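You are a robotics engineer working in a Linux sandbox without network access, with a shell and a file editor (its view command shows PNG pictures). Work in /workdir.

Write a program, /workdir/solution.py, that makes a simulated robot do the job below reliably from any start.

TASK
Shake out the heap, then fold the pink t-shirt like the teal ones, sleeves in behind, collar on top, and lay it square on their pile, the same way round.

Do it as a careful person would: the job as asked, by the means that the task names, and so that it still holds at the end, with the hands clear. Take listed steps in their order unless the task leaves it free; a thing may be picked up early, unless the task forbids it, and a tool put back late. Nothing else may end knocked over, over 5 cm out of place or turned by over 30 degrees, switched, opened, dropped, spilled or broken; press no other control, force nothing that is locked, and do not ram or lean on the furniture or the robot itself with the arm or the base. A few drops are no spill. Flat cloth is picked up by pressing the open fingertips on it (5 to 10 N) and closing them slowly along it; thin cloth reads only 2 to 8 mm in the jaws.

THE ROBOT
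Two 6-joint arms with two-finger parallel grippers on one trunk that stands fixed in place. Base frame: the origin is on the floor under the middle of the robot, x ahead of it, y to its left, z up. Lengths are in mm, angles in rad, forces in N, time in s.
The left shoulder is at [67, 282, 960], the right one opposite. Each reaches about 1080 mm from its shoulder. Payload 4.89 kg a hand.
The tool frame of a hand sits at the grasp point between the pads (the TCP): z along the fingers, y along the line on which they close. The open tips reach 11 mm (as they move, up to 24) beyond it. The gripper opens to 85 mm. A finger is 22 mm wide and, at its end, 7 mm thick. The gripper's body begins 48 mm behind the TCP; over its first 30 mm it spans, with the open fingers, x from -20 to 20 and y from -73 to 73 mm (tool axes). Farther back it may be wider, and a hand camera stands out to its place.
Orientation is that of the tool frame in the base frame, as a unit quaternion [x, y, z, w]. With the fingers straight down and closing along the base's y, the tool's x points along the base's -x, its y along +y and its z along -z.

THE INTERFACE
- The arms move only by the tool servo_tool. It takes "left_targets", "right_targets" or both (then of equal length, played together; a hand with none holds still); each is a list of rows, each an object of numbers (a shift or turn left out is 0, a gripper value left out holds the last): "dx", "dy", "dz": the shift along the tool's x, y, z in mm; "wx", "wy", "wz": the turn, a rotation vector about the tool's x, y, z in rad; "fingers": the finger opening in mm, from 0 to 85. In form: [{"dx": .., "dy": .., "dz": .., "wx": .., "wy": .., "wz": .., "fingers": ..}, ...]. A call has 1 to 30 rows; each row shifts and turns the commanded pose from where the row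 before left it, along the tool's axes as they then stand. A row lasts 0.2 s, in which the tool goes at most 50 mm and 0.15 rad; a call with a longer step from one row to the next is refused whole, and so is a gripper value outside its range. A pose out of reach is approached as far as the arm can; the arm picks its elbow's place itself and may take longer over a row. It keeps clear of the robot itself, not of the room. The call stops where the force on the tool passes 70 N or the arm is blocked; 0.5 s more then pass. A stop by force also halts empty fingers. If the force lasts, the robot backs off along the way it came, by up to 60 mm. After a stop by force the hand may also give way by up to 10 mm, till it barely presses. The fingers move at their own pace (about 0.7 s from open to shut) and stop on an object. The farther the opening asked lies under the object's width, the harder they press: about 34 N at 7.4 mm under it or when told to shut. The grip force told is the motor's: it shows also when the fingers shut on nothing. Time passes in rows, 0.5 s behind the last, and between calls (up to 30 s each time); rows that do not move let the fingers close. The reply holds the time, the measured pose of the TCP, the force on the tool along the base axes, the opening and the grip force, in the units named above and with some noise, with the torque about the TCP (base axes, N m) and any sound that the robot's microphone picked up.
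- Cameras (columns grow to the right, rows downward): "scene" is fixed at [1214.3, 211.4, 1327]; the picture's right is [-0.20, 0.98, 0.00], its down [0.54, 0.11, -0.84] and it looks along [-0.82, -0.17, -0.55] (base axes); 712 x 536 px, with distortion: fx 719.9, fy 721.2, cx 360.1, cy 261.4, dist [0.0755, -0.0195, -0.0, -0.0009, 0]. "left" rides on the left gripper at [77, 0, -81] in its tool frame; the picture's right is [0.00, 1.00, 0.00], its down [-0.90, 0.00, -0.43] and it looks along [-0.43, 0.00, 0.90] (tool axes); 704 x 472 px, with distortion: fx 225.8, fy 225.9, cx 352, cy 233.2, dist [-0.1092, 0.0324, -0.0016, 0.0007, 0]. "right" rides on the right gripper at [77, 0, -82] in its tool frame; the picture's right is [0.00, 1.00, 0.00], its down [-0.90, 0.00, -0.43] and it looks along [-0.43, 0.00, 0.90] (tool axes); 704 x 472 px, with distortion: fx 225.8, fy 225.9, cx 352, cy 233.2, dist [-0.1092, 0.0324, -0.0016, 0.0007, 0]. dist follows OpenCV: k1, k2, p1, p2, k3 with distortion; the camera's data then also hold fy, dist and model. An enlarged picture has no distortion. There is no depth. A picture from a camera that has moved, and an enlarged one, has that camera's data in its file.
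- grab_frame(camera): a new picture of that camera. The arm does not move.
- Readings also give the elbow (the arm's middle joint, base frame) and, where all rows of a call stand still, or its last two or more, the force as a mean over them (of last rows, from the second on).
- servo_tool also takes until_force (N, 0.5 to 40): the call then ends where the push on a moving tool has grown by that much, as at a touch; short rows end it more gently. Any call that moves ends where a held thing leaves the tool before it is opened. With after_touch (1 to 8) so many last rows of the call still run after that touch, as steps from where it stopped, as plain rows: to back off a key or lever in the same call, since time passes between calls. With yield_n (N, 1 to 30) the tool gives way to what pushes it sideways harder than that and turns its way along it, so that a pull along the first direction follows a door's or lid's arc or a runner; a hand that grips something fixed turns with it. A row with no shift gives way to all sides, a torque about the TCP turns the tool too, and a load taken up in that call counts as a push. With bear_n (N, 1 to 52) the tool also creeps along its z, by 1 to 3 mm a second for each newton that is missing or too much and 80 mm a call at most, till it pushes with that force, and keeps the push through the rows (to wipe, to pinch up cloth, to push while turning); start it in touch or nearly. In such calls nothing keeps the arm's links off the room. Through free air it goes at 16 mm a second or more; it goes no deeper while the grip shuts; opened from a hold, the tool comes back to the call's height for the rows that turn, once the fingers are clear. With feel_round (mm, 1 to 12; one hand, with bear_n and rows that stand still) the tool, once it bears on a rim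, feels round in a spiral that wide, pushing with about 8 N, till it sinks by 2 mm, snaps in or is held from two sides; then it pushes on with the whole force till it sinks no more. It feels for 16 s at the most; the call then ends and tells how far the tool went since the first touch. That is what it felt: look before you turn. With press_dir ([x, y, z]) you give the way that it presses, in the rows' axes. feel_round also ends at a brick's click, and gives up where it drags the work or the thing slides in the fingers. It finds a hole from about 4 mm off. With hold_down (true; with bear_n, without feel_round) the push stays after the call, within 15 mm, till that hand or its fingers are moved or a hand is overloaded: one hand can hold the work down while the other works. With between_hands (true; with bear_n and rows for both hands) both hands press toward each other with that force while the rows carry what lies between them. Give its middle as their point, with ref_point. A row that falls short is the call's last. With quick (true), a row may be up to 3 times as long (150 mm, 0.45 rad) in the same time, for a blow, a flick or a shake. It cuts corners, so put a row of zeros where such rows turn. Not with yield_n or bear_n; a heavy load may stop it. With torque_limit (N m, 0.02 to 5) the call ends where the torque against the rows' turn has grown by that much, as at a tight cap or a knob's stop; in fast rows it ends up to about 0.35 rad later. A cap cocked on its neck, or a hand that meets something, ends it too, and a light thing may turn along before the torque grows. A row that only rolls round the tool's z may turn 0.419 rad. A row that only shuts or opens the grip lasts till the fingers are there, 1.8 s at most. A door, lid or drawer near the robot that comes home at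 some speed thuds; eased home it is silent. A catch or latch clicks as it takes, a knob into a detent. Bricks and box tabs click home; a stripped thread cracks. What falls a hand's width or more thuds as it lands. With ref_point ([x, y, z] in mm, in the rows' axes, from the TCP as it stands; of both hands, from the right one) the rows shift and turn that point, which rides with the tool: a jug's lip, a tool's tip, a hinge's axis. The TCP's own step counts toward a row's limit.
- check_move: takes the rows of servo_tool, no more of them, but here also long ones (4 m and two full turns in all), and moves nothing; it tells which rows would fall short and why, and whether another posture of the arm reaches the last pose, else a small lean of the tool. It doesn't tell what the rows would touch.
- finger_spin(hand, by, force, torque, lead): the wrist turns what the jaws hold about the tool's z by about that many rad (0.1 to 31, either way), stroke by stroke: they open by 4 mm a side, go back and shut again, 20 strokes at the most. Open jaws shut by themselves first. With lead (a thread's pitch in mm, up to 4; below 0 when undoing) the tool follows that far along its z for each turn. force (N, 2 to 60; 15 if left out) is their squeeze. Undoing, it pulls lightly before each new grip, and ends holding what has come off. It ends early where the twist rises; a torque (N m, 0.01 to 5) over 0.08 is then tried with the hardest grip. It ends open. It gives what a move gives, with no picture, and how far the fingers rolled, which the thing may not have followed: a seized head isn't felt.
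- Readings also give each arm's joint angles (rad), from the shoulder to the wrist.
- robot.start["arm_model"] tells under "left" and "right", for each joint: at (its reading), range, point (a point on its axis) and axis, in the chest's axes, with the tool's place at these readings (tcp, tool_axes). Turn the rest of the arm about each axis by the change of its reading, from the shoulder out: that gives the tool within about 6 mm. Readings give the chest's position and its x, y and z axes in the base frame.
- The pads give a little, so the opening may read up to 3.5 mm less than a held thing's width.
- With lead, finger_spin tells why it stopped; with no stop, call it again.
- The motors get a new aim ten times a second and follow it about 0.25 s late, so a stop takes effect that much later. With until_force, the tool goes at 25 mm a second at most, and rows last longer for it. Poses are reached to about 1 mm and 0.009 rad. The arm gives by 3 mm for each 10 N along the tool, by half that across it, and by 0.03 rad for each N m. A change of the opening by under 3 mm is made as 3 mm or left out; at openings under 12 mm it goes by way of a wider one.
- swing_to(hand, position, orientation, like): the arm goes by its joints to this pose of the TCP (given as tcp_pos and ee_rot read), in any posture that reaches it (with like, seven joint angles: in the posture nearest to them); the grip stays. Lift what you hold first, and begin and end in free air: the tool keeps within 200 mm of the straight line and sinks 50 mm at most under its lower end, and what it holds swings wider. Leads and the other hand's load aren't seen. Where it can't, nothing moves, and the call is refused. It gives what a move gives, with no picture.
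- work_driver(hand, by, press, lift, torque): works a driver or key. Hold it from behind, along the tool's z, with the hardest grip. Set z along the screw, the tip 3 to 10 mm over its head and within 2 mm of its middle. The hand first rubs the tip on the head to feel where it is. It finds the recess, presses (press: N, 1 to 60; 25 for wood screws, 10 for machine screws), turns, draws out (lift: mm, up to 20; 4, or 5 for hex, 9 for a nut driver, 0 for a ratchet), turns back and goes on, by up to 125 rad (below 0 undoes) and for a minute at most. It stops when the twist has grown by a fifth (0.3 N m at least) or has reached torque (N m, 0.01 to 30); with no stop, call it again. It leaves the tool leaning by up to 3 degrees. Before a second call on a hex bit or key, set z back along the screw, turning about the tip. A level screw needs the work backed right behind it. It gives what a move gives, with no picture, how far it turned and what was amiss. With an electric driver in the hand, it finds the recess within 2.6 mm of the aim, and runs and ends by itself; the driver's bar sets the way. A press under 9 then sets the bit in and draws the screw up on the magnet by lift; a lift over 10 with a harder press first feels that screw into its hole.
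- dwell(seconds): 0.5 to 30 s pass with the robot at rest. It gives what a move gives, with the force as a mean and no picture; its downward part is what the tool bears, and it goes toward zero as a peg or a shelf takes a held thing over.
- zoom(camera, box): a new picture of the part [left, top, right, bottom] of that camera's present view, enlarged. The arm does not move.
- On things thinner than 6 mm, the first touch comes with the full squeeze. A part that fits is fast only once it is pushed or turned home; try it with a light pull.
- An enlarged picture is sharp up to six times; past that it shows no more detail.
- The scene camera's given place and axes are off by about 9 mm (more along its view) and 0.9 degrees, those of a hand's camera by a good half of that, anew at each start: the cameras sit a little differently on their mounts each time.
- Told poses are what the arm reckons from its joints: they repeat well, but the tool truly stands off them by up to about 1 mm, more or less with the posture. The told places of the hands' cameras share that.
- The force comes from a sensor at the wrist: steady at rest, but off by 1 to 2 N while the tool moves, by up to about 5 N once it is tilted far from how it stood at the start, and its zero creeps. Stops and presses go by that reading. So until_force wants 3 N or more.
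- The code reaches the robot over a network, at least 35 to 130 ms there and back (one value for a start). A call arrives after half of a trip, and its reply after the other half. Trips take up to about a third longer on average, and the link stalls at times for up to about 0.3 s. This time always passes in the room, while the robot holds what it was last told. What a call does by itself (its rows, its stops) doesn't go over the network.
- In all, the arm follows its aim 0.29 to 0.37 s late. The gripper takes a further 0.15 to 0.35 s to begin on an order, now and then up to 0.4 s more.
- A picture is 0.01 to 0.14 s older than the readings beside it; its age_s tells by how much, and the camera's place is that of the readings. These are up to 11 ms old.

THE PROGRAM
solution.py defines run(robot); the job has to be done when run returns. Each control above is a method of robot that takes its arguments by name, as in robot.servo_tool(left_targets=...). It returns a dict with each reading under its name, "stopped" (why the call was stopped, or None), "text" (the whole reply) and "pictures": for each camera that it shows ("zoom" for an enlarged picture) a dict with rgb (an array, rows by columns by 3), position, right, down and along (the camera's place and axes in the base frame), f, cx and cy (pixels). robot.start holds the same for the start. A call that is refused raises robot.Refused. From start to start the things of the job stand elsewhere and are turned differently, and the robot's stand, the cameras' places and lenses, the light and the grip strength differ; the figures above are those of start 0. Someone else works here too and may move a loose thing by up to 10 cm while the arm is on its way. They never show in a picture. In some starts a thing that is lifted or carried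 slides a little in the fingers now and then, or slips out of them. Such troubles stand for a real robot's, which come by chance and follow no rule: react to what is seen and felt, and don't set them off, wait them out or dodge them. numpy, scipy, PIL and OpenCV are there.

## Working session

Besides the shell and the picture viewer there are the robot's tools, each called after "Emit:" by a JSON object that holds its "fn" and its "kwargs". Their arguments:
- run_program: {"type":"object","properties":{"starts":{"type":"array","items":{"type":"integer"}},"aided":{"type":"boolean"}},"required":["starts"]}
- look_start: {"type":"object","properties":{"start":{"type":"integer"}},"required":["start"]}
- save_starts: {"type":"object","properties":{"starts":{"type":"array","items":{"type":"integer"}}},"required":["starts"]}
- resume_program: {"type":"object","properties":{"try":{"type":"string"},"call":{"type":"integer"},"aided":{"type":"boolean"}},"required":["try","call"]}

Start 0 reads:
clock: 0.0
left_tcp_pos: [619.6, 314.6, 1093.6]
left_ee_rot: [0.0, 1.0, 0.0, 0.0]
left_ft_force: [0.0, 0.0, 0.0]
left_wrist_torque: [0.0, 0.0, 0.0]
left_gripper_width: 85.2
left_finger_force: 0.0
left_joint angles: [-0.052, 0.15, 0.0, 1.534, 1.684, 1.571, -0.051]
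left_elbow: [124.0, 416.0, 1380.0]
right_tcp_pos: [603.8, -173.1, 1101.4]
right_ee_rot: [0.0, 1.0, 0.0, 0.0]
right_ft_force: [0.0, 0.0, 0.0]
right_wrist_torque: [0.0, 0.0, 0.0]
right_gripper_width: 85.2
right_finger_force: 0.0
right_joint angles: [0.199, 0.216, 0.0, 1.435, 1.651, 1.571, 0.199]
right_elbow: [147.8, -395.0, 1375.0]
chest position: [-0.1, 0.0, 960.2]
chest axes: [[1.0, 0.0, 0.0], [0.0, 1.0, 0.0], [0.0, 0.0, 1.0]]
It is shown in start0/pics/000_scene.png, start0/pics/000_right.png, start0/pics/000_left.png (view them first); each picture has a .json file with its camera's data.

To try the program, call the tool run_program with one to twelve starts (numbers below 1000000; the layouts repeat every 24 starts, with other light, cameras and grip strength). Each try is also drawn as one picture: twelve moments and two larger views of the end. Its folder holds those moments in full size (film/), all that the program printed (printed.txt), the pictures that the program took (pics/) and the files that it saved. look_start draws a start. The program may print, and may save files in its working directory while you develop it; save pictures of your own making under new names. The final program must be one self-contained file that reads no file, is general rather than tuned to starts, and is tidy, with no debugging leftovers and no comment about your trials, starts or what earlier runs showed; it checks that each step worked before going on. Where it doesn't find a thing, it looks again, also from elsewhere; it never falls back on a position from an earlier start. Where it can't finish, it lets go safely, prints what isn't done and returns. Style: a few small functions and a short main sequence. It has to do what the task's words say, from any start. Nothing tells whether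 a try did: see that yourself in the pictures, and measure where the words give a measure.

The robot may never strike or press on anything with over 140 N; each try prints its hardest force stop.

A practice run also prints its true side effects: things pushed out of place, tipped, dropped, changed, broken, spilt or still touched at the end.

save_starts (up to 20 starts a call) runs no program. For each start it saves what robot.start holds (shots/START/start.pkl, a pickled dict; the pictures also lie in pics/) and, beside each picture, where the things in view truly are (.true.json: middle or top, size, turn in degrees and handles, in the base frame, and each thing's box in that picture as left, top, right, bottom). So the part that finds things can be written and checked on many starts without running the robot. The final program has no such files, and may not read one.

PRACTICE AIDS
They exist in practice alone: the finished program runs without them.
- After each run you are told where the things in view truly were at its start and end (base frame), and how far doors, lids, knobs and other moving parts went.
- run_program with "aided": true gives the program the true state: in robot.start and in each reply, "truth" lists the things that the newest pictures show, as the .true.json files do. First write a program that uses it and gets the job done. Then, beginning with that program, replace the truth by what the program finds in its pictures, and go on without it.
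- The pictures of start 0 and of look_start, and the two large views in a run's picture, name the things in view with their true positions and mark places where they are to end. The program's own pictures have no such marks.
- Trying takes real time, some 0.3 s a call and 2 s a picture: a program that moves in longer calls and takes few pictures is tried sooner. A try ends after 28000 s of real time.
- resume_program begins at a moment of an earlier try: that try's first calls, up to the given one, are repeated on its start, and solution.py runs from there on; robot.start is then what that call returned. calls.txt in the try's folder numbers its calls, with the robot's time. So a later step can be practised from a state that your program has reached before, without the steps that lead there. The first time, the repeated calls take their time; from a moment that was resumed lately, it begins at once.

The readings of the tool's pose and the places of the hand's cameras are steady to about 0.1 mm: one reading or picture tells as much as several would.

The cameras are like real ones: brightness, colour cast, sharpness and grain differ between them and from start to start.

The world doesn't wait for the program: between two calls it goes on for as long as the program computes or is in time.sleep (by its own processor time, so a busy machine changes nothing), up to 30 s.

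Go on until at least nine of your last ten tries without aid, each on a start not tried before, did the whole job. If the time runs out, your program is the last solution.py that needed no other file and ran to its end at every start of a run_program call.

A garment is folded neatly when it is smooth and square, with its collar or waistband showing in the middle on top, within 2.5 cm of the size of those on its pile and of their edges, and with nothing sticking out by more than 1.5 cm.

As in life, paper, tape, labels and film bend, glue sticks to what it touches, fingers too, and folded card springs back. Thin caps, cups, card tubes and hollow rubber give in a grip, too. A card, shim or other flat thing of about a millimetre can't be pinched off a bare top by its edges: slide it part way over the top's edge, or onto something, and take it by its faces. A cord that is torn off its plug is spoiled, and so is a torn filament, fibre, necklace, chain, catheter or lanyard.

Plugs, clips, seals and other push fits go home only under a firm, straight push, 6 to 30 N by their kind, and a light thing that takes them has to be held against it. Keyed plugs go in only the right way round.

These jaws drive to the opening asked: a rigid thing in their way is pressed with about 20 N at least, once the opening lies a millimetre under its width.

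```bash
cd /workdir; ls -laR . | head -50; cat start0/pics/*.json; nproc; free -g; python3 -V; pip list 2>/dev/null
```

```text
.:
total 16
drwxr-xr-x  4 agent agent 4096 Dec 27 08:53 .
drwxr-xr-x 22 root  root  4096 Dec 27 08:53 ..
drwxr-xr-x  2 agent agent 4096 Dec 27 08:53 pics
drwxr-xr-x  3 agent agent 4096 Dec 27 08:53 start0

./pics:
total 8
drwxr-xr-x 2 agent agent 4096 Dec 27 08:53 .
drwxr-xr-x 4 agent agent 4096 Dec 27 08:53 ..

./start0:
total 12
drwxr-xr-x 3 agent agent 4096 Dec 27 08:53 .
drwxr-xr-x 4 agent agent 4096 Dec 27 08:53 ..
drwxr-xr-x 2 agent agent 4096 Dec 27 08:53 pics

./start0/pics:
total 1476
drwxr-xr-x 2 agent agent   4096 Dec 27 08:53 .
drwxr-xr-x 3 agent agent   4096 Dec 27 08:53 ..
-rw-r--r-- 1 agent agent    271 Jan  1  1970 000_left.json
-rw-r--r-- 1 agent agent 410003 Jan  1  1970 000_left.png
-rw-r--r-- 1 agent agent    273 Jan  1  1970 000_right.json
-rw-r--r-- 1 agent agent 526012 Jan  1  1970 000_right.png
-rw-r--r-- 1 agent agent    274 Jan  1  1970 000_scene.json
-rw-r--r-- 1 agent agent 547931 Jan  1  1970 000_scene.png
{"position": [543.1, 314.8, 1175.2], "right": [-0.0015, 1.0, 0.0004], "down": [0.9026, 0.0012, 0.4304], "along": [0.4304, 0.001, -0.9026], "f": 225.8, "cx": 352.0, "cy": 233.2, "fy": 225.9, "dist": [-0.1092, 0.0324, -0.0016, 0.0007, 0], "model": "radial", "age_s": 0.087}{"position": [528.1, -173.6, 1182.8], "right": [-0.0017, 1.0, 0.0007], "down": [0.9026, 0.0013, 0.4305], "along": [0.4305, 0.0013, -0.9026], "f": 225.8, "cx": 352.0, "cy": 233.2, "fy": 225.9, "dist": [-0.1092, 0.0324, -0.0016, 0.0007, 0], "model": "radial", "age_s": 0.087}{"position": [1214.3, 211.4, 1327.0], "right": [-0.2008, 0.9796, 0.0], "down": [0.5383, 0.1104, -0.8355], "along": [-0.8184, -0.1678, -0.5495], "f": 719.9, "cx": 360.1, "cy": 261.4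, "fy": 721.2, "dist": [0.0755, -0.0195, -0.0, -0.0009, 0], "model": "radial", "age_s": 0.089}2
               total        used        free      shared  buff/cache   available
Mem:               3           0           3           0           0           3
Swap:              0           0           0
Python 3.13.15
```

View /workdir/start0/pics/000_scene.png

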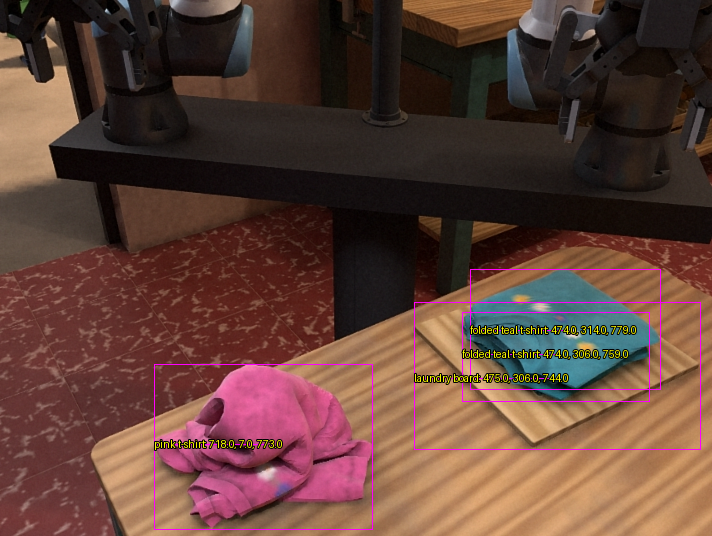

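View /workdir/start0/pics/000_left.png

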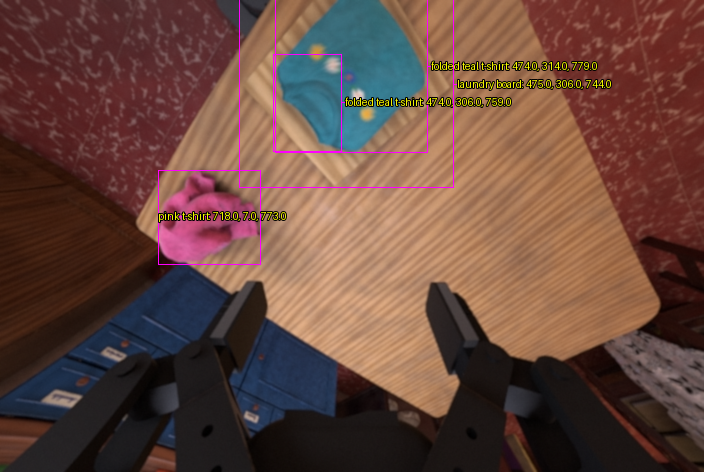

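View /workdir/start0/pics/000_right.png

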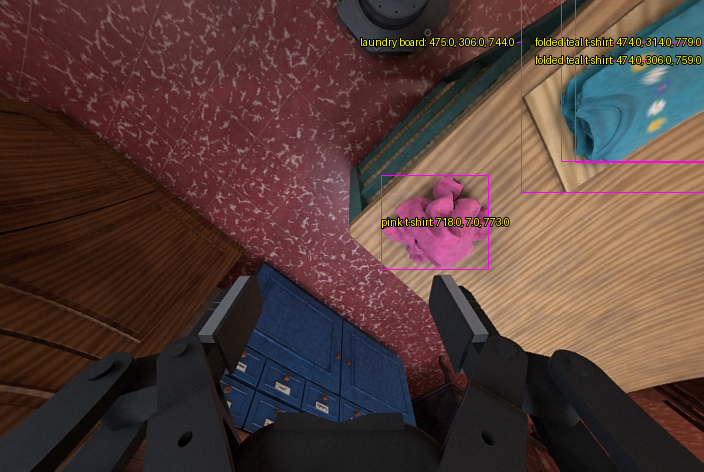

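Emit:
{"fn": "save_starts", "kwargs": {"starts": [0,1,2,3,4,5,6,7,8,9,10,11]}}

```text
shots/0: start.pkl, pics/000_scene.true.json, pics/000_right.true.json, pics/000_left.true.json
shots/1: start.pkl, pics/000_scene.true.json, pics/000_right.true.json, pics/000_left.true.json
shots/2: start.pkl, pics/000_scene.true.json, pics/000_right.true.json, pics/000_left.true.json
shots/3: start.pkl, pics/000_scene.true.json, pics/000_right.true.json, pics/000_left.true.json
shots/4: start.pkl, pics/000_scene.true.json, pics/000_right.true.json, pics/000_left.true.json
shots/5: start.pkl, pics/000_scene.true.json, pics/000_right.true.json, pics/000_left.true.json
shots/6: start.pkl, pics/000_scene.true.json, pics/000_right.true.json, pics/000_left.true.json
shots/7: start.pkl, pics/000_scene.true.json, pics/000_right.true.json, pics/000_left.true.json
shots/8: start.pkl, pics/000_scene.true.json, pics/000_right.true.json, pics/000_left.true.json
shots/9: start.pkl, pics/000_scene.true.json, pics/000_right.true.json, pics/000_left.true.json
shots/10: start.pkl, pics/000_scene.true.json, pics/000_right.true.json, pics/000_left.true.json
shots/11: start.pkl, pics/000_scene.true.json, pics/000_right.true.json, pics/000_left.true.json
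```

```bash
cd /workdir; ls shots/0 shots/0/pics; cat shots/0/pics/000_scene.true.json; echo; python3 -c "
import pickle
d=pickle.load(open('shots/0/start.pkl','rb'))
for k,v in d.items():
    if k=='pictures':
        for c,p in v.items(): print(c,{a:(b if a!='rgb' else b.shape) for a,b in p.items()})
    else: print(k,':',v)
"
python3 -c "
from PIL import Image
for cam,w,h in (('scene',534,402),('left',528,354),('right',528,354)):
    im=Image.new('RGB',(w*4,h*3))
    for i in range(12):
        im.paste(Image.open(f'/workdir/shots/{i}/pics/000_{cam}.png').resize((w,h)),((i%4)*w,(i//4)*h))
    im.save(f'/tmp/m_{cam}.png')
"
```

```text
shots/0:
pics
start.pkl

shots/0/pics:
000_left.json
000_left.png
000_left.true.json
000_right.json
000_right.png
000_right.true.json
000_scene.json
000_scene.png
000_scene.true.json
{"time_s": 0.0, "things": [{"name": "pink t-shirt", "centre": [718.0, 7.0, 773.0], "corners": [[750.0, 120.0, 751.0], [617.0, 25.0, 752.0], [726.0, -108.0, 750.0], [809.0, -23.0, 755.0]], "top_z": 852.0, "own_corners": [[632.0, 49.0, 746.0], [686.0, -21.0, 742.0], [733.0, -98.0, 742.0], [748.0, 104.0, 741.0]], "lies_open": 0.23, "neck": [809.0, -23.0, 755.0], "box": [154, 364, 372, 529]}, {"name": "folded teal t-shirt", "centre": [474.0, 314.0, 779.0], "size": [180.0, 199.0, 20.0], "yaw": -138.0, "tilt": 0, "foot_top_z": [769.0, 790.0], "box": [470, 269, 660, 389]}, {"name": "folded teal t-shirt", "centre": [474.0, 306.0, 759.0], "size": [180.0, 199.0, 20.0], "yaw": -140.0, "tilt": 0, "foot_top_z": [749.0, 769.0], "box": [462, 312, 649, 401]}, {"name": "laundry board", "centre": [475.0, 306.0, 744.0], "size": [230.0, 260.0, 9.0], "yaw": -139.0, "tilt": 0, "foot_top_z": [740.0, 749.0], "box": [414, 302, 700, 449]}]}
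stopped : None
text : clock: 0.0
left_tcp_pos: [619.6, 314.6, 1093.6]
left_ee_rot: [0.0, 1.0, 0.0, 0.0]
left_ft_force: [0.0, 0.0, 0.0]
left_wrist_torque: [0.0, 0.0, 0.0]
left_gripper_width: 85.2
left_finger_force: 0.0
left_joint angles: [-0.052, 0.15, 0.0, 1.534, 1.684, 1.571, -0.051]
left_elbow: [124.0, 416.0, 1380.0]
right_tcp_pos: [603.8, -173.1, 1101.4]
right_ee_rot: [0.0, 1.0, 0.0, 0.0]
right_ft_force: [0.0, 0.0, 0.0]
right_wrist_torque: [0.0, 0.0, 0.0]
right_gripper_width: 85.2
right_finger_force: 0.0
right_joint angles: [0.199, 0.216, 0.0, 1.435, 1.651, 1.571, 0.199]
right_elbow: [147.8, -395.0, 1375.0]
chest position: [-0.1, 0.0, 960.2]
chest axes: [[1.0, 0.0, 0.0], [0.0, 1.0, 0.0], [0.0, 0.0, 1.0]]
clock : 0.0
left_tcp_pos : [619.6, 314.6, 1093.6]
left_ee_rot : [0.0, 1.0, 0.0, 0.0]
left_ft_force : [0.0, 0.0, 0.0]
left_wrist_torque : [0.0, 0.0, 0.0]
left_gripper_width : 85.2
left_finger_force : 0.0
left_joint angles : [-0.052, 0.15, 0.0, 1.534, 1.684, 1.571, -0.051]
left_elbow : [124.0, 416.0, 1380.0]
right_tcp_pos : [603.8, -173.1, 1101.4]
right_ee_rot : [0.0, 1.0, 0.0, 0.0]
right_ft_force : [0.0, 0.0, 0.0]
right_wrist_torque : [0.0, 0.0, 0.0]
right_gripper_width : 85.2
right_finger_force : 0.0
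right_joint angles : [0.199, 0.216, 0.0, 1.435, 1.651, 1.571, 0.199]
right_elbow : [147.8, -395.0, 1375.0]
chest position : [-0.1, 0.0, 960.2]
chest axes : [[1.0, 0.0, 0.0], [0.0, 1.0, 0.0], [0.0, 0.0, 1.0]]
scene {'position': array([1214.3,  211.4, 1327. ]), 'right': array([-0.2008,  0.9796,  0.    ]), 'down': array([ 0.5383,  0.1104, -0.8355]), 'along': array([-0.8184, -0.1678, -0.5495]), 'f': 719.9, 'cx': 360.1, 'cy': 261.4, 'fy': 721.2, 'dist': array([ 0.0755, -0.0195, -0.    , -0.0009,  0.    ]), 'model': 'radial', 'age_s': 0.089, 'rgb': (536, 712, 3)}
right {'position': array([ 528.1, -173.6, 1182.8]), 'right': array([-1.7e-03,  1.0e+00,  7.0e-04]), 'down': array([0.9026, 0.0013, 0.4305]), 'along': array([ 0.4305,  0.0013, -0.9026]), 'f': 225.8, 'cx': 352.0, 'cy': 233.2, 'fy': 225.9, 'dist': array([-0.1092,  0.0324, -0.0016,  0.0007,  0.    ]), 'model': 'radial', 'age_s': 0.087, 'rgb': (472, 704, 3)}
left {'position': array([ 543.1,  314.8, 1175.2]), 'right': array([-1.5e-03,  1.0e+00,  4.0e-04]), 'down': array([0.9026, 0.0012, 0.4304]), 'along': array([ 0.4304,  0.001 , -0.9026]), 'f': 225.8, 'cx': 352.0, 'cy': 233.2, 'fy': 225.9, 'dist': array([-0.1092,  0.0324, -0.0016,  0.0007,  0.    ]), 'model': 'radial', 'age_s': 0.087, 'rgb': (472, 704, 3)}
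arm_model : {'left': {'at': [-0.05166, 0.15062, 0.0, 1.53414, 1.68494, 1.5708, -0.05114], 'range': [[-2.96706, 2.96706], [-1.65806, 1.95477], [0.0, 0.0], [0.03491, 2.86234], [-1.15192, 4.76475], [-2.96706, 2.96706], [-3.05433, 3.05433]], 'point': [[60.0, 420.0, 0.0], [67.1, 282.2, 0.0], [67.1, 282.2, 0.0], [124.1, 416.3, 420.2], [513.0, 436.4, 375.6], [519.6, 309.6, 375.6], [619.5, 314.7, 275.6]], 'axis': [[0.0, 0.0, -1.0], [-0.0516, 0.9987, 0.0], [0.0, 0.0, 0.0], [-0.0516, 0.9987, 0.0], [0.0516, -0.9987, 0.0], [0.9987, 0.0516, 0.0002], [-0.0002, 0.0, 1.0]], 'slides': [False, False, False, False, False, False, False], 'tcp': [619.5, 314.7, 133.5], 'tool_axes': [[-1.0, -0.0004, -0.0002], [-0.0004, 1.0, 0.0], [0.0002, 0.0, -1.0]]}, 'right': {'at': [0.19984, 0.21642, 0.0, 1.43501, 1.65143, 1.57062, 0.19932], 'range': [[-2.96706, 2.96706], [-1.65806, 1.95477], [0.0, 0.0], [0.03491, 2.86234], [-1.15192, 4.76475], [-2.96706, 2.96706], [-3.05433, 3.05433]], 'point': [[60.0, -420.0, 0.0], [32.6, -284.7, 0.0], [32.6, -284.7, 0.0], [148.1, -395.0, 415.1], [531.0, -317.5, 383.5], [505.8, -193.0, 383.5], [603.8, -173.1, 283.5]], 'axis': [[0.0, 0.0, 1.0], [-0.1985, 0.9801, 0.0], [0.0, 0.0, 0.0], [-0.1985, 0.9801, 0.0], [0.1985, -0.9801, 0.0], [-0.9801, -0.1985, 0.0], [0.0, 0.0002, -1.0]], 'slides': [False, False, False, False, False, False, False], 'tcp': [603.8, -173.1, 141.5], 'tool_axes': [[-1.0, -0.0005, 0.0], [-0.0005, 1.0, 0.0002], [0.0, 0.0002, -1.0]]}}
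```

View /tmp/m_scene.png

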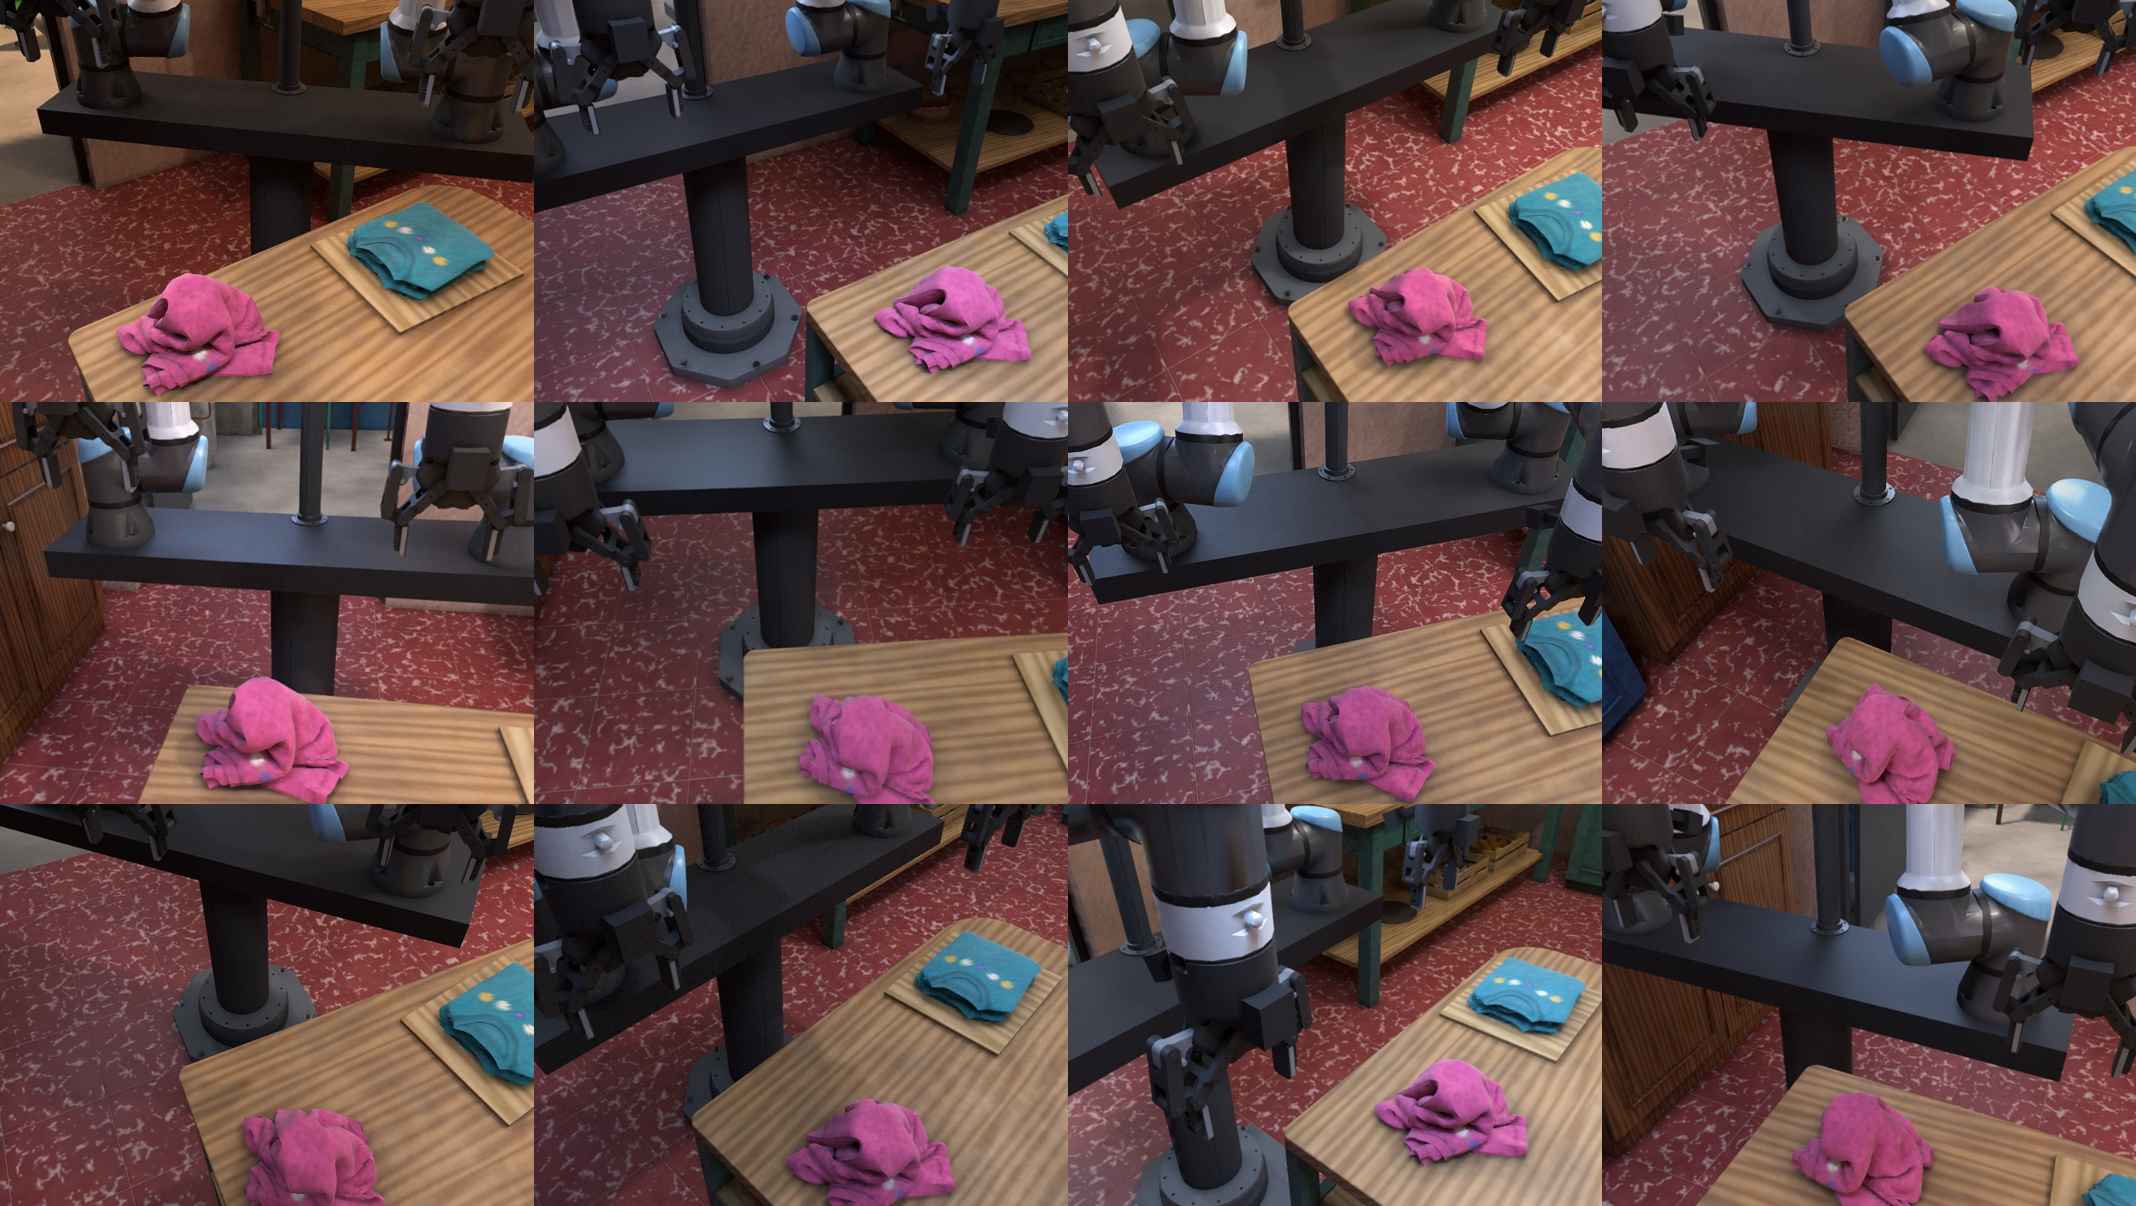

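View /tmp/m_left.png

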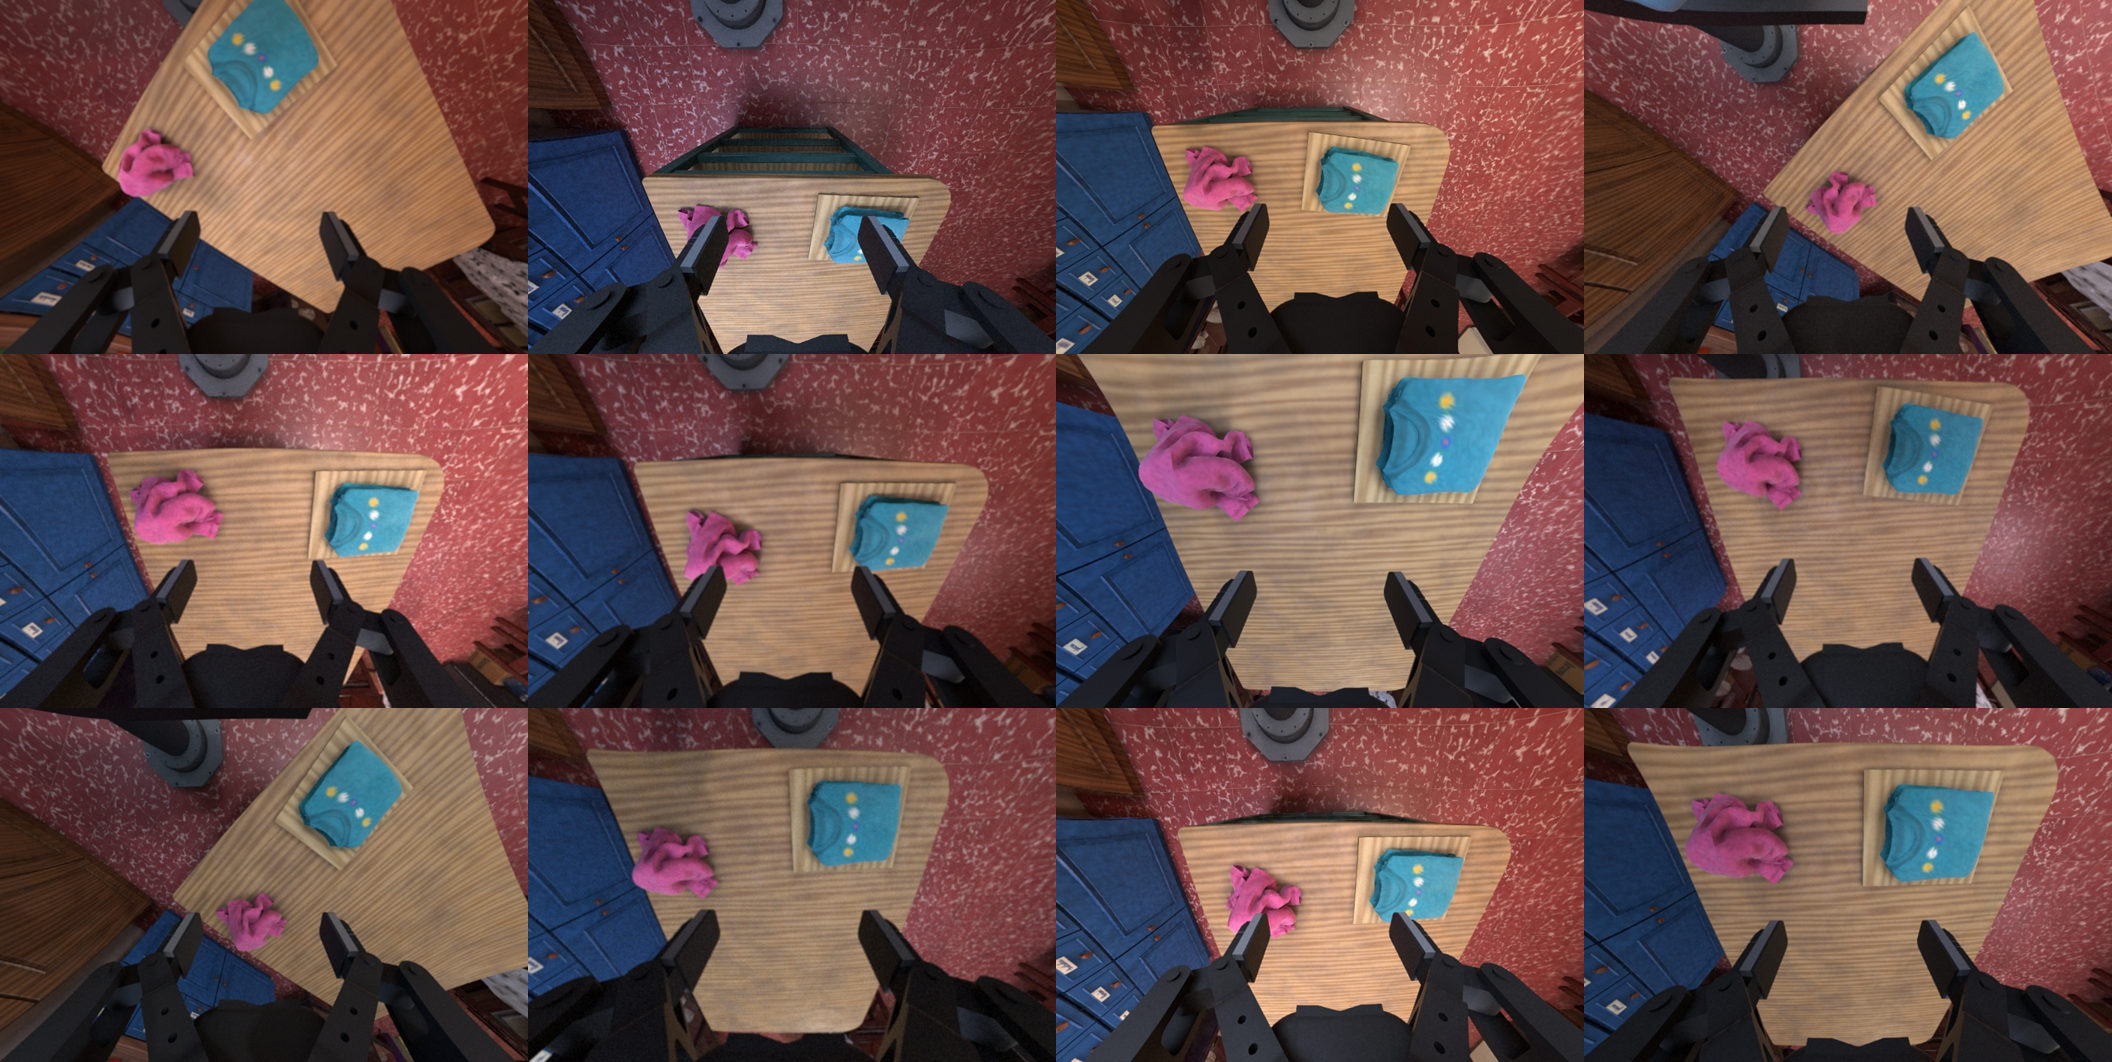

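```bash
mkdir -p /workdir/dev; cd /workdir; cat > dev/cam.py <<'EOF'
import numpy as np, cv2, json, pickle
def project(p, P):
    P=np.asarray(P,float); d=P-np.asarray(p['position'])
    z=d@np.asarray(p['along']); x=d@np.asarray(p['right'])/z; y=d@np.asarray(p['down'])/z
    k1,k2,p1,p2,k3=p.get('dist',np.zeros(5)) if p.get('dist') is not None else np.zeros(5)
    r2=x*x+y*y; s=1+k1*r2+k2*r2*r2+k3*r2**3
    xd=x*s+2*p1*x*y+p2*(r2+2*x*x); yd=y*s+p1*(r2+2*y*y)+2*p2*x*y
    u=p['f']*xd+p['cx']; v=p.get('fy',p['f'])*yd+p['cy']
    bad=(z<=1)|(r2>6)
    return np.where(bad,-1,u),np.where(bad,-1,v)
def top(p,z,x0=100,x1=1400,y0=-500,y1=1100,res=2):
    # image up = +x, image left = +y
    xs=np.arange(x1,x0,-res); ys=np.arange(y1,y0,-res)
    X,Y=np.meshgrid(xs,ys,indexing='ij')
    u,v=project(p,np.stack([X,Y,np.full(X.shape,z)],-1))
    return cv2.remap(p['rgb'],u.astype('f4'),v.astype('f4'),cv2.INTER_LINEAR)
def load(path):
    p=json.load(open(path.replace('.png','.json'))); p['rgb']=cv2.imread(path)[:,:,::-1].copy(); return p
EOF
python3 -c "
import json,pickle,sys,numpy as np,cv2
sys.path.insert(0,'dev')
from cam import *
ims=[]
for i in range(12):
    d=pickle.load(open(f'shots/{i}/start.pkl','rb'))
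    print('----',i,d['left_tcp_pos'],d['right_tcp_pos'],d['chest position'],d['pictures']['scene']['position'], d['pictures']['left']['f'],d['pictures']['left']['rgb'].shape, np.round(d['pictures']['left']['position']-np.array(d['left_tcp_pos'])),d['pictures']['left']['along'])
    t=json.load(open(f'shots/{i}/pics/000_left.true.json'))
    for th in t['things']:
        th.pop('box'); th.pop('corners',0); print('  ',th)
    z=[th for th in t['things'] if 'board' in th['name']][0]['foot_top_z'][0]
    im=top(d['pictures']['left'],z,res=3)
    for x in range(200,1400,200): cv2.line(im,(0,(1400-x)//3),(600,(1400-x)//3),(0,255,0),1); cv2.putText(im,str(x),(0,(1400-x)//3),0,.4,(255,255,255))
    for y in range(-400,1100,200): cv2.line(im,((1100-y)//3,0),((1100-y)//3,600),(0,255,0),1); cv2.putText(im,str(y),((1100-y)//3,10),0,.4,(255,255,255))
    ims.append(im)
cv2.imwrite('/tmp/t.png',np.vstack([np.hstack(ims[i*4:i*4+4]) for i in range(3)])[:,:,::-1])
"
```

```text
---- 0 [619.6, 314.6, 1093.6] [603.8, -173.1, 1101.4] [-0.1, 0.0, 960.2] [1214.3  211.4 1327. ] 225.8 (472, 704, 3) [-76.   0.  82.] [ 0.4304  0.001  -0.9026]
   {'name': 'pink t-shirt', 'centre': [718.0, 7.0, 773.0], 'top_z': 852.0, 'own_corners': [[632.0, 49.0, 746.0], [686.0, -21.0, 742.0], [733.0, -98.0, 742.0], [748.0, 104.0, 741.0]], 'lies_open': 0.23, 'neck': [809.0, -23.0, 755.0]}
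   {'name': 'folded teal t-shirt', 'centre': [474.0, 314.0, 779.0], 'size': [180.0, 199.0, 20.0], 'yaw': -138.0, 'tilt': 0, 'foot_top_z': [769.0, 790.0]}
   {'name': 'folded teal t-shirt', 'centre': [474.0, 306.0, 759.0], 'size': [180.0, 199.0, 20.0], 'yaw': -140.0, 'tilt': 0, 'foot_top_z': [749.0, 769.0]}
   {'name': 'laundry board', 'centre': [475.0, 306.0, 744.0], 'size': [230.0, 260.0, 9.0], 'yaw': -139.0, 'tilt': 0, 'foot_top_z': [740.0, 749.0]}
---- 1 [545.1, 267.4, 1011.3] [589.1, -297.3, 1103.9] [-0.0, -0.1, 959.9] [1180.7 -409.6 1389.5] 225.8 (472, 704, 3) [-76.  -0.  82.] [ 4.315e-01 -1.000e-04 -9.021e-01]
   {'name': 'pink t-shirt', 'centre': [800.0, 71.0, 773.0], 'top_z': 852.0, 'own_corners': [[765.0, 161.0, 746.0], [758.0, 72.0, 742.0], [739.0, -16.0, 742.0], [888.0, 122.0, 741.0]], 'lies_open': 0.23, 'neck': [846.0, -13.0, 755.0]}
   {'name': 'folded teal t-shirt', 'centre': [803.0, 461.0, 779.0], 'size': [180.0, 199.0, 20.0], 'yaw': 178.0, 'tilt': 0, 'foot_top_z': [769.0, 790.0]}
   {'name': 'folded teal t-shirt', 'centre': [797.0, 455.0, 759.0], 'size': [180.0, 199.0, 20.0], 'yaw': 176.0, 'tilt': 0, 'foot_top_z': [749.0, 769.0]}
   {'name': 'laundry board', 'centre': [799.0, 455.0, 744.0], 'size': [230.0, 260.0, 9.0], 'yaw': 177.0, 'tilt': 0, 'foot_top_z': [740.0, 749.0]}
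---- 2 [558.5, 48.9, 1070.6] [503.7, -538.2, 1107.5] [0.1, -0.0, 959.9] [1005.6 -597.1 1526.7] 225.8 (472, 704, 3) [-78.   0.  82.] [ 4.308e-01 -7.000e-04 -9.024e-01]
   {'name': 'pink t-shirt', 'centre': [687.0, -232.0, 773.0], 'top_z': 852.0, 'own_corners': [[668.0, -138.0, 746.0], [645.0, -224.0, 742.0], [612.0, -307.0, 742.0], [782.0, -198.0, 741.0]], 'lies_open': 0.23, 'neck': [717.0, -323.0, 755.0]}
   {'name': 'folded teal t-shirt', 'centre': [697.0, 137.0, 779.0], 'size': [180.0, 199.0, 20.0], 'yaw': 174.0, 'tilt': 0, 'foot_top_z': [769.0, 790.0]}
   {'name': 'folded teal t-shirt', 'centre': [691.0, 132.0, 759.0], 'size': [180.0, 199.0, 20.0], 'yaw': 171.0, 'tilt': 0, 'foot_top_z': [749.0, 769.0]}
   {'name': 'laundry board', 'centre': [693.0, 131.0, 744.0], 'size': [230.0, 260.0, 9.0], 'yaw': 173.0, 'tilt': 0, 'foot_top_z': [740.0, 749.0]}
---- 3 [389.4, 516.1, 1106.0] [560.2, 10.3, 1055.1] [0.2, 0.0, 960.2] [1053.7  363.  1492.6] 225.8 (472, 704, 3) [-76.   0.  82.] [ 4.310e-01 -3.000e-04 -9.024e-01]
   {'name': 'pink t-shirt', 'centre': [614.0, 495.0, 773.0], 'top_z': 852.0, 'own_corners': [[522.0, 520.0, 746.0], [588.0, 461.0, 742.0], [648.0, 394.0, 742.0], [626.0, 595.0, 741.0]], 'lies_open': 0.23, 'neck': [709.0, 482.0, 755.0]}
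   {'name': 'folded teal t-shirt', 'centre': [300.0, 770.0, 779.0], 'size': [180.0, 199.0, 20.0], 'yaw': -132.0, 'tilt': 0, 'foot_top_z': [769.0, 790.0]}
   {'name': 'folded teal t-shirt', 'centre': [301.0, 762.0, 759.0], 'size': [180.0, 199.0, 20.0], 'yaw': -135.0, 'tilt': 0, 'foot_top_z': [749.0, 769.0]}
   {'name': 'laundry board', 'centre': [302.0, 763.0, 744.0], 'size': [230.0, 260.0, 9.0], 'yaw': -133.0, 'tilt': 0, 'foot_top_z': [740.0, 749.0]}
---- 4 [571.0, 195.3, 1035.4] [560.8, -215.7, 1095.0] [-0.1, 0.0, 960.0] [1142.2   81.1 1285.9] 225.8 (472, 704, 3) [-77.   0.  82.] [ 4.300e-01  1.000e-04 -9.028e-01]
   {'name': 'pink t-shirt', 'centre': [619.0, -5.0, 773.0], 'top_z': 852.0, 'own_corners': [[562.0, 71.0, 746.0], [579.0, -16.0, 742.0], [586.0, -106.0, 742.0], [690.0, 68.0, 741.0]], 'lies_open': 0.22, 'neck': [687.0, -73.0, 755.0]}
   {'name': 'folded teal t-shirt', 'centre': [647.0, 456.0, 779.0], 'size': [180.0, 199.0, 20.0], 'yaw': -176.0, 'tilt': 0, 'foot_top_z': [769.0, 790.0]}
   {'name': 'folded teal t-shirt', 'centre': [642.0, 450.0, 759.0], 'size': [180.0, 199.0, 20.0], 'yaw': -179.0, 'tilt': 0, 'foot_top_z': [749.0, 769.0]}
   {'name': 'laundry board', 'centre': [643.0, 449.0, 744.0], 'size': [230.0, 260.0, 9.0], 'yaw': -178.0, 'tilt': 0, 'foot_top_z': [740.0, 749.0]}
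---- 5 [600.4, 237.6, 1018.4] [672.8, -245.2, 1042.6] [-0.1, -0.1, 960.0] [1099.9  -55.7 1448.3] 225.8 (472, 704, 3) [-77.   0.  82.] [ 4.315e-01 -3.000e-04 -9.021e-01]
   {'name': 'pink t-shirt', 'centre': [744.0, 71.0, 773.0], 'top_z': 852.0, 'own_corners': [[741.0, 167.0, 746.0], [704.0, 86.0, 742.0], [657.0, 9.0, 742.0], [843.0, 89.0, 741.0]], 'lies_open': 0.23, 'neck': [759.0, -24.0, 755.0]}
   {'name': 'folded teal t-shirt', 'centre': [701.0, 478.0, 779.0], 'size': [180.0, 199.0, 20.0], 'yaw': -177.0, 'tilt': 0, 'foot_top_z': [769.0, 790.0]}
   {'name': 'folded teal t-shirt', 'centre': [696.0, 471.0, 759.0], 'size': [180.0, 199.0, 20.0], 'yaw': -180.0, 'tilt': 0, 'foot_top_z': [749.0, 769.0]}
   {'name': 'laundry board', 'centre': [697.0, 471.0, 744.0], 'size': [230.0, 260.0, 9.0], 'yaw': -179.0, 'tilt': 0, 'foot_top_z': [740.0, 749.0]}
---- 6 [643.3, 70.2, 1004.8] [410.0, -428.5, 1008.7] [0.1, 0.2, 960.0] [ 990.5 -303.2 1471.4] 225.8 (472, 704, 3) [-77.   0.  82.] [ 4.299e-01  2.000e-04 -9.028e-01]
   {'name': 'pink t-shirt', 'centre': [595.0, -149.0, 773.0], 'top_z': 852.0, 'own_corners': [[578.0, -55.0, 746.0], [554.0, -141.0, 742.0], [520.0, -225.0, 742.0], [691.0, -116.0, 741.0]], 'lies_open': 0.23, 'neck': [626.0, -241.0, 755.0]}
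   {'name': 'folded teal t-shirt', 'centre': [551.0, 271.0, 779.0], 'size': [180.0, 199.0, 20.0], 'yaw': -178.0, 'tilt': 0, 'foot_top_z': [769.0, 790.0]}
   {'name': 'folded teal t-shirt', 'centre': [546.0, 264.0, 759.0], 'size': [180.0, 199.0, 20.0], 'yaw': 179.0, 'tilt': 0, 'foot_top_z': [749.0, 769.0]}
   {'name': 'laundry board', 'centre': [547.0, 264.0, 744.0], 'size': [230.0, 260.0, 9.0], 'yaw': -179.0, 'tilt': 0, 'foot_top_z': [740.0, 749.0]}
---- 7 [461.0, 476.6, 1077.0] [472.5, 37.8, 1081.9] [0.1, 0.0, 960.1] [ 773.6  436.7 1502.3] 225.8 (472, 704, 3) [-76.  -0.  82.] [ 0.4305  0.0014 -0.9026]
   {'name': 'pink t-shirt', 'centre': [410.0, 272.0, 773.0], 'top_z': 852.0, 'own_corners': [[400.0, 367.0, 746.0], [369.0, 284.0, 742.0], [328.0, 203.0, 742.0], [508.0, 297.0, 741.0]], 'lies_open': 0.23, 'neck': [432.0, 178.0, 755.0]}
   {'name': 'folded teal t-shirt', 'centre': [388.0, 658.0, 779.0], 'size': [180.0, 199.0, 20.0], 'yaw': 176.0, 'tilt': 0, 'foot_top_z': [769.0, 790.0]}
   {'name': 'folded teal t-shirt', 'centre': [382.0, 653.0, 759.0], 'size': [180.0, 199.0, 20.0], 'yaw': 173.0, 'tilt': 0, 'foot_top_z': [749.0, 769.0]}
   {'name': 'laundry board', 'centre': [383.0, 652.0, 744.0], 'size': [230.0, 260.0, 9.0], 'yaw': 175.0, 'tilt': 0, 'foot_top_z': [740.0, 749.0]}
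---- 8 [410.7, 459.2, 1096.3] [465.5, 90.3, 1067.4] [0.2, 0.1, 959.9] [ 921.1  473.7 1489.3] 225.8 (472, 704, 3) [-77.  -1.  81.] [ 0.4325  0.0016 -0.9016]
   {'name': 'pink t-shirt', 'centre': [669.0, 421.0, 773.0], 'top_z': 852.0, 'own_corners': [[604.0, 491.0, 746.0], [629.0, 406.0, 742.0], [645.0, 317.0, 742.0], [732.0, 500.0, 741.0]], 'lies_open': 0.23, 'neck': [743.0, 360.0, 755.0]}
   {'name': 'folded teal t-shirt', 'centre': [328.0, 661.0, 779.0], 'size': [180.0, 199.0, 20.0], 'yaw': -123.0, 'tilt': 0, 'foot_top_z': [769.0, 790.0]}
   {'name': 'folded teal t-shirt', 'centre': [330.0, 653.0, 759.0], 'size': [180.0, 199.0, 20.0], 'yaw': -126.0, 'tilt': 0, 'foot_top_z': [749.0, 769.0]}
   {'name': 'laundry board', 'centre': [331.0, 654.0, 744.0], 'size': [230.0, 260.0, 9.0], 'yaw': -124.0, 'tilt': 0, 'foot_top_z': [740.0, 749.0]}
---- 9 [560.7, -19.9, 1081.8] [461.7, -511.7, 1072.7] [-0.0, 0.1, 960.1] [ 850.9 -664.5 1436.1] 225.8 (472, 704, 3) [-77.   0.  81.] [ 4.298e-01 -1.000e-04 -9.029e-01]
   {'name': 'pink t-shirt', 'centre': [632.0, -315.0, 773.0], 'top_z': 852.0, 'own_corners': [[608.0, -223.0, 746.0], [591.0, -310.0, 742.0], [563.0, -396.0, 742.0], [725.0, -274.0, 741.0]], 'lies_open': 0.22, 'neck': [669.0, -404.0, 755.0]}
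   {'name': 'folded teal t-shirt', 'centre': [542.0, 117.0, 779.0], 'size': [180.0, 199.0, 20.0], 'yaw': -176.0, 'tilt': 0, 'foot_top_z': [769.0, 790.0]}
   {'name': 'folded teal t-shirt', 'centre': [537.0, 111.0, 759.0], 'size': [180.0, 199.0, 20.0], 'yaw': -178.0, 'tilt': 0, 'foot_top_z': [749.0, 769.0]}
   {'name': 'laundry board', 'centre': [538.0, 111.0, 744.0], 'size': [230.0, 260.0, 9.0], 'yaw': -177.0, 'tilt': 0, 'foot_top_z': [740.0, 749.0]}
---- 10 [530.0, 182.6, 1028.1] [651.8, -311.6, 1040.9] [0.0, 0.3, 960.0] [ 935.1 -507.  1367.1] 225.8 (472, 704, 3) [-77.   1.  82.] [ 4.298e-01  4.000e-04 -9.029e-01]
   {'name': 'pink t-shirt', 'centre': [680.0, 30.0, 773.0], 'top_z': 852.0, 'own_corners': [[683.0, 125.0, 746.0], [641.0, 47.0, 742.0], [589.0, -27.0, 742.0], [780.0, 41.0, 741.0]], 'lies_open': 0.22, 'neck': [689.0, -66.0, 755.0]}
   {'name': 'folded teal t-shirt', 'centre': [635.0, 398.0, 779.0], 'size': [180.0, 199.0, 20.0], 'yaw': -177.0, 'tilt': 0, 'foot_top_z': [769.0, 790.0]}
   {'name': 'folded teal t-shirt', 'centre': [630.0, 391.0, 759.0], 'size': [180.0, 199.0, 20.0], 'yaw': 180.0, 'tilt': 0, 'foot_top_z': [749.0, 769.0]}
   {'name': 'laundry board', 'centre': [631.0, 391.0, 744.0], 'size': [230.0, 260.0, 9.0], 'yaw': -179.0, 'tilt': 0, 'foot_top_z': [740.0, 749.0]}
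---- 11 [463.1, 540.8, 1019.6] [470.3, 63.3, 1062.8] [0.1, -0.1, 960.0] [ 922.6  521.1 1351.9] 225.8 (472, 704, 3) [-77.   0.  82.] [ 4.306e-01  6.000e-04 -9.025e-01]
   {'name': 'pink t-shirt', 'centre': [454.0, 320.0, 773.0], 'top_z': 852.0, 'own_corners': [[426.0, 411.0, 746.0], [412.0, 324.0, 742.0], [387.0, 237.0, 742.0], [545.0, 364.0, 741.0]], 'lies_open': 0.23, 'neck': [494.0, 232.0, 755.0]}
   {'name': 'folded teal t-shirt', 'centre': [450.0, 705.0, 779.0], 'size': [180.0, 199.0, 20.0], 'yaw': -177.0, 'tilt': 0, 'foot_top_z': [769.0, 790.0]}
   {'name': 'folded teal t-shirt', 'centre': [445.0, 698.0, 759.0], 'size': [180.0, 199.0, 20.0], 'yaw': 180.0, 'tilt': 0, 'foot_top_z': [749.0, 769.0]}
   {'name': 'laundry board', 'centre': [446.0, 698.0, 744.0], 'size': [230.0, 260.0, 9.0], 'yaw': -179.0, 'tilt': 0, 'foot_top_z': [740.0, 749.0]}
```

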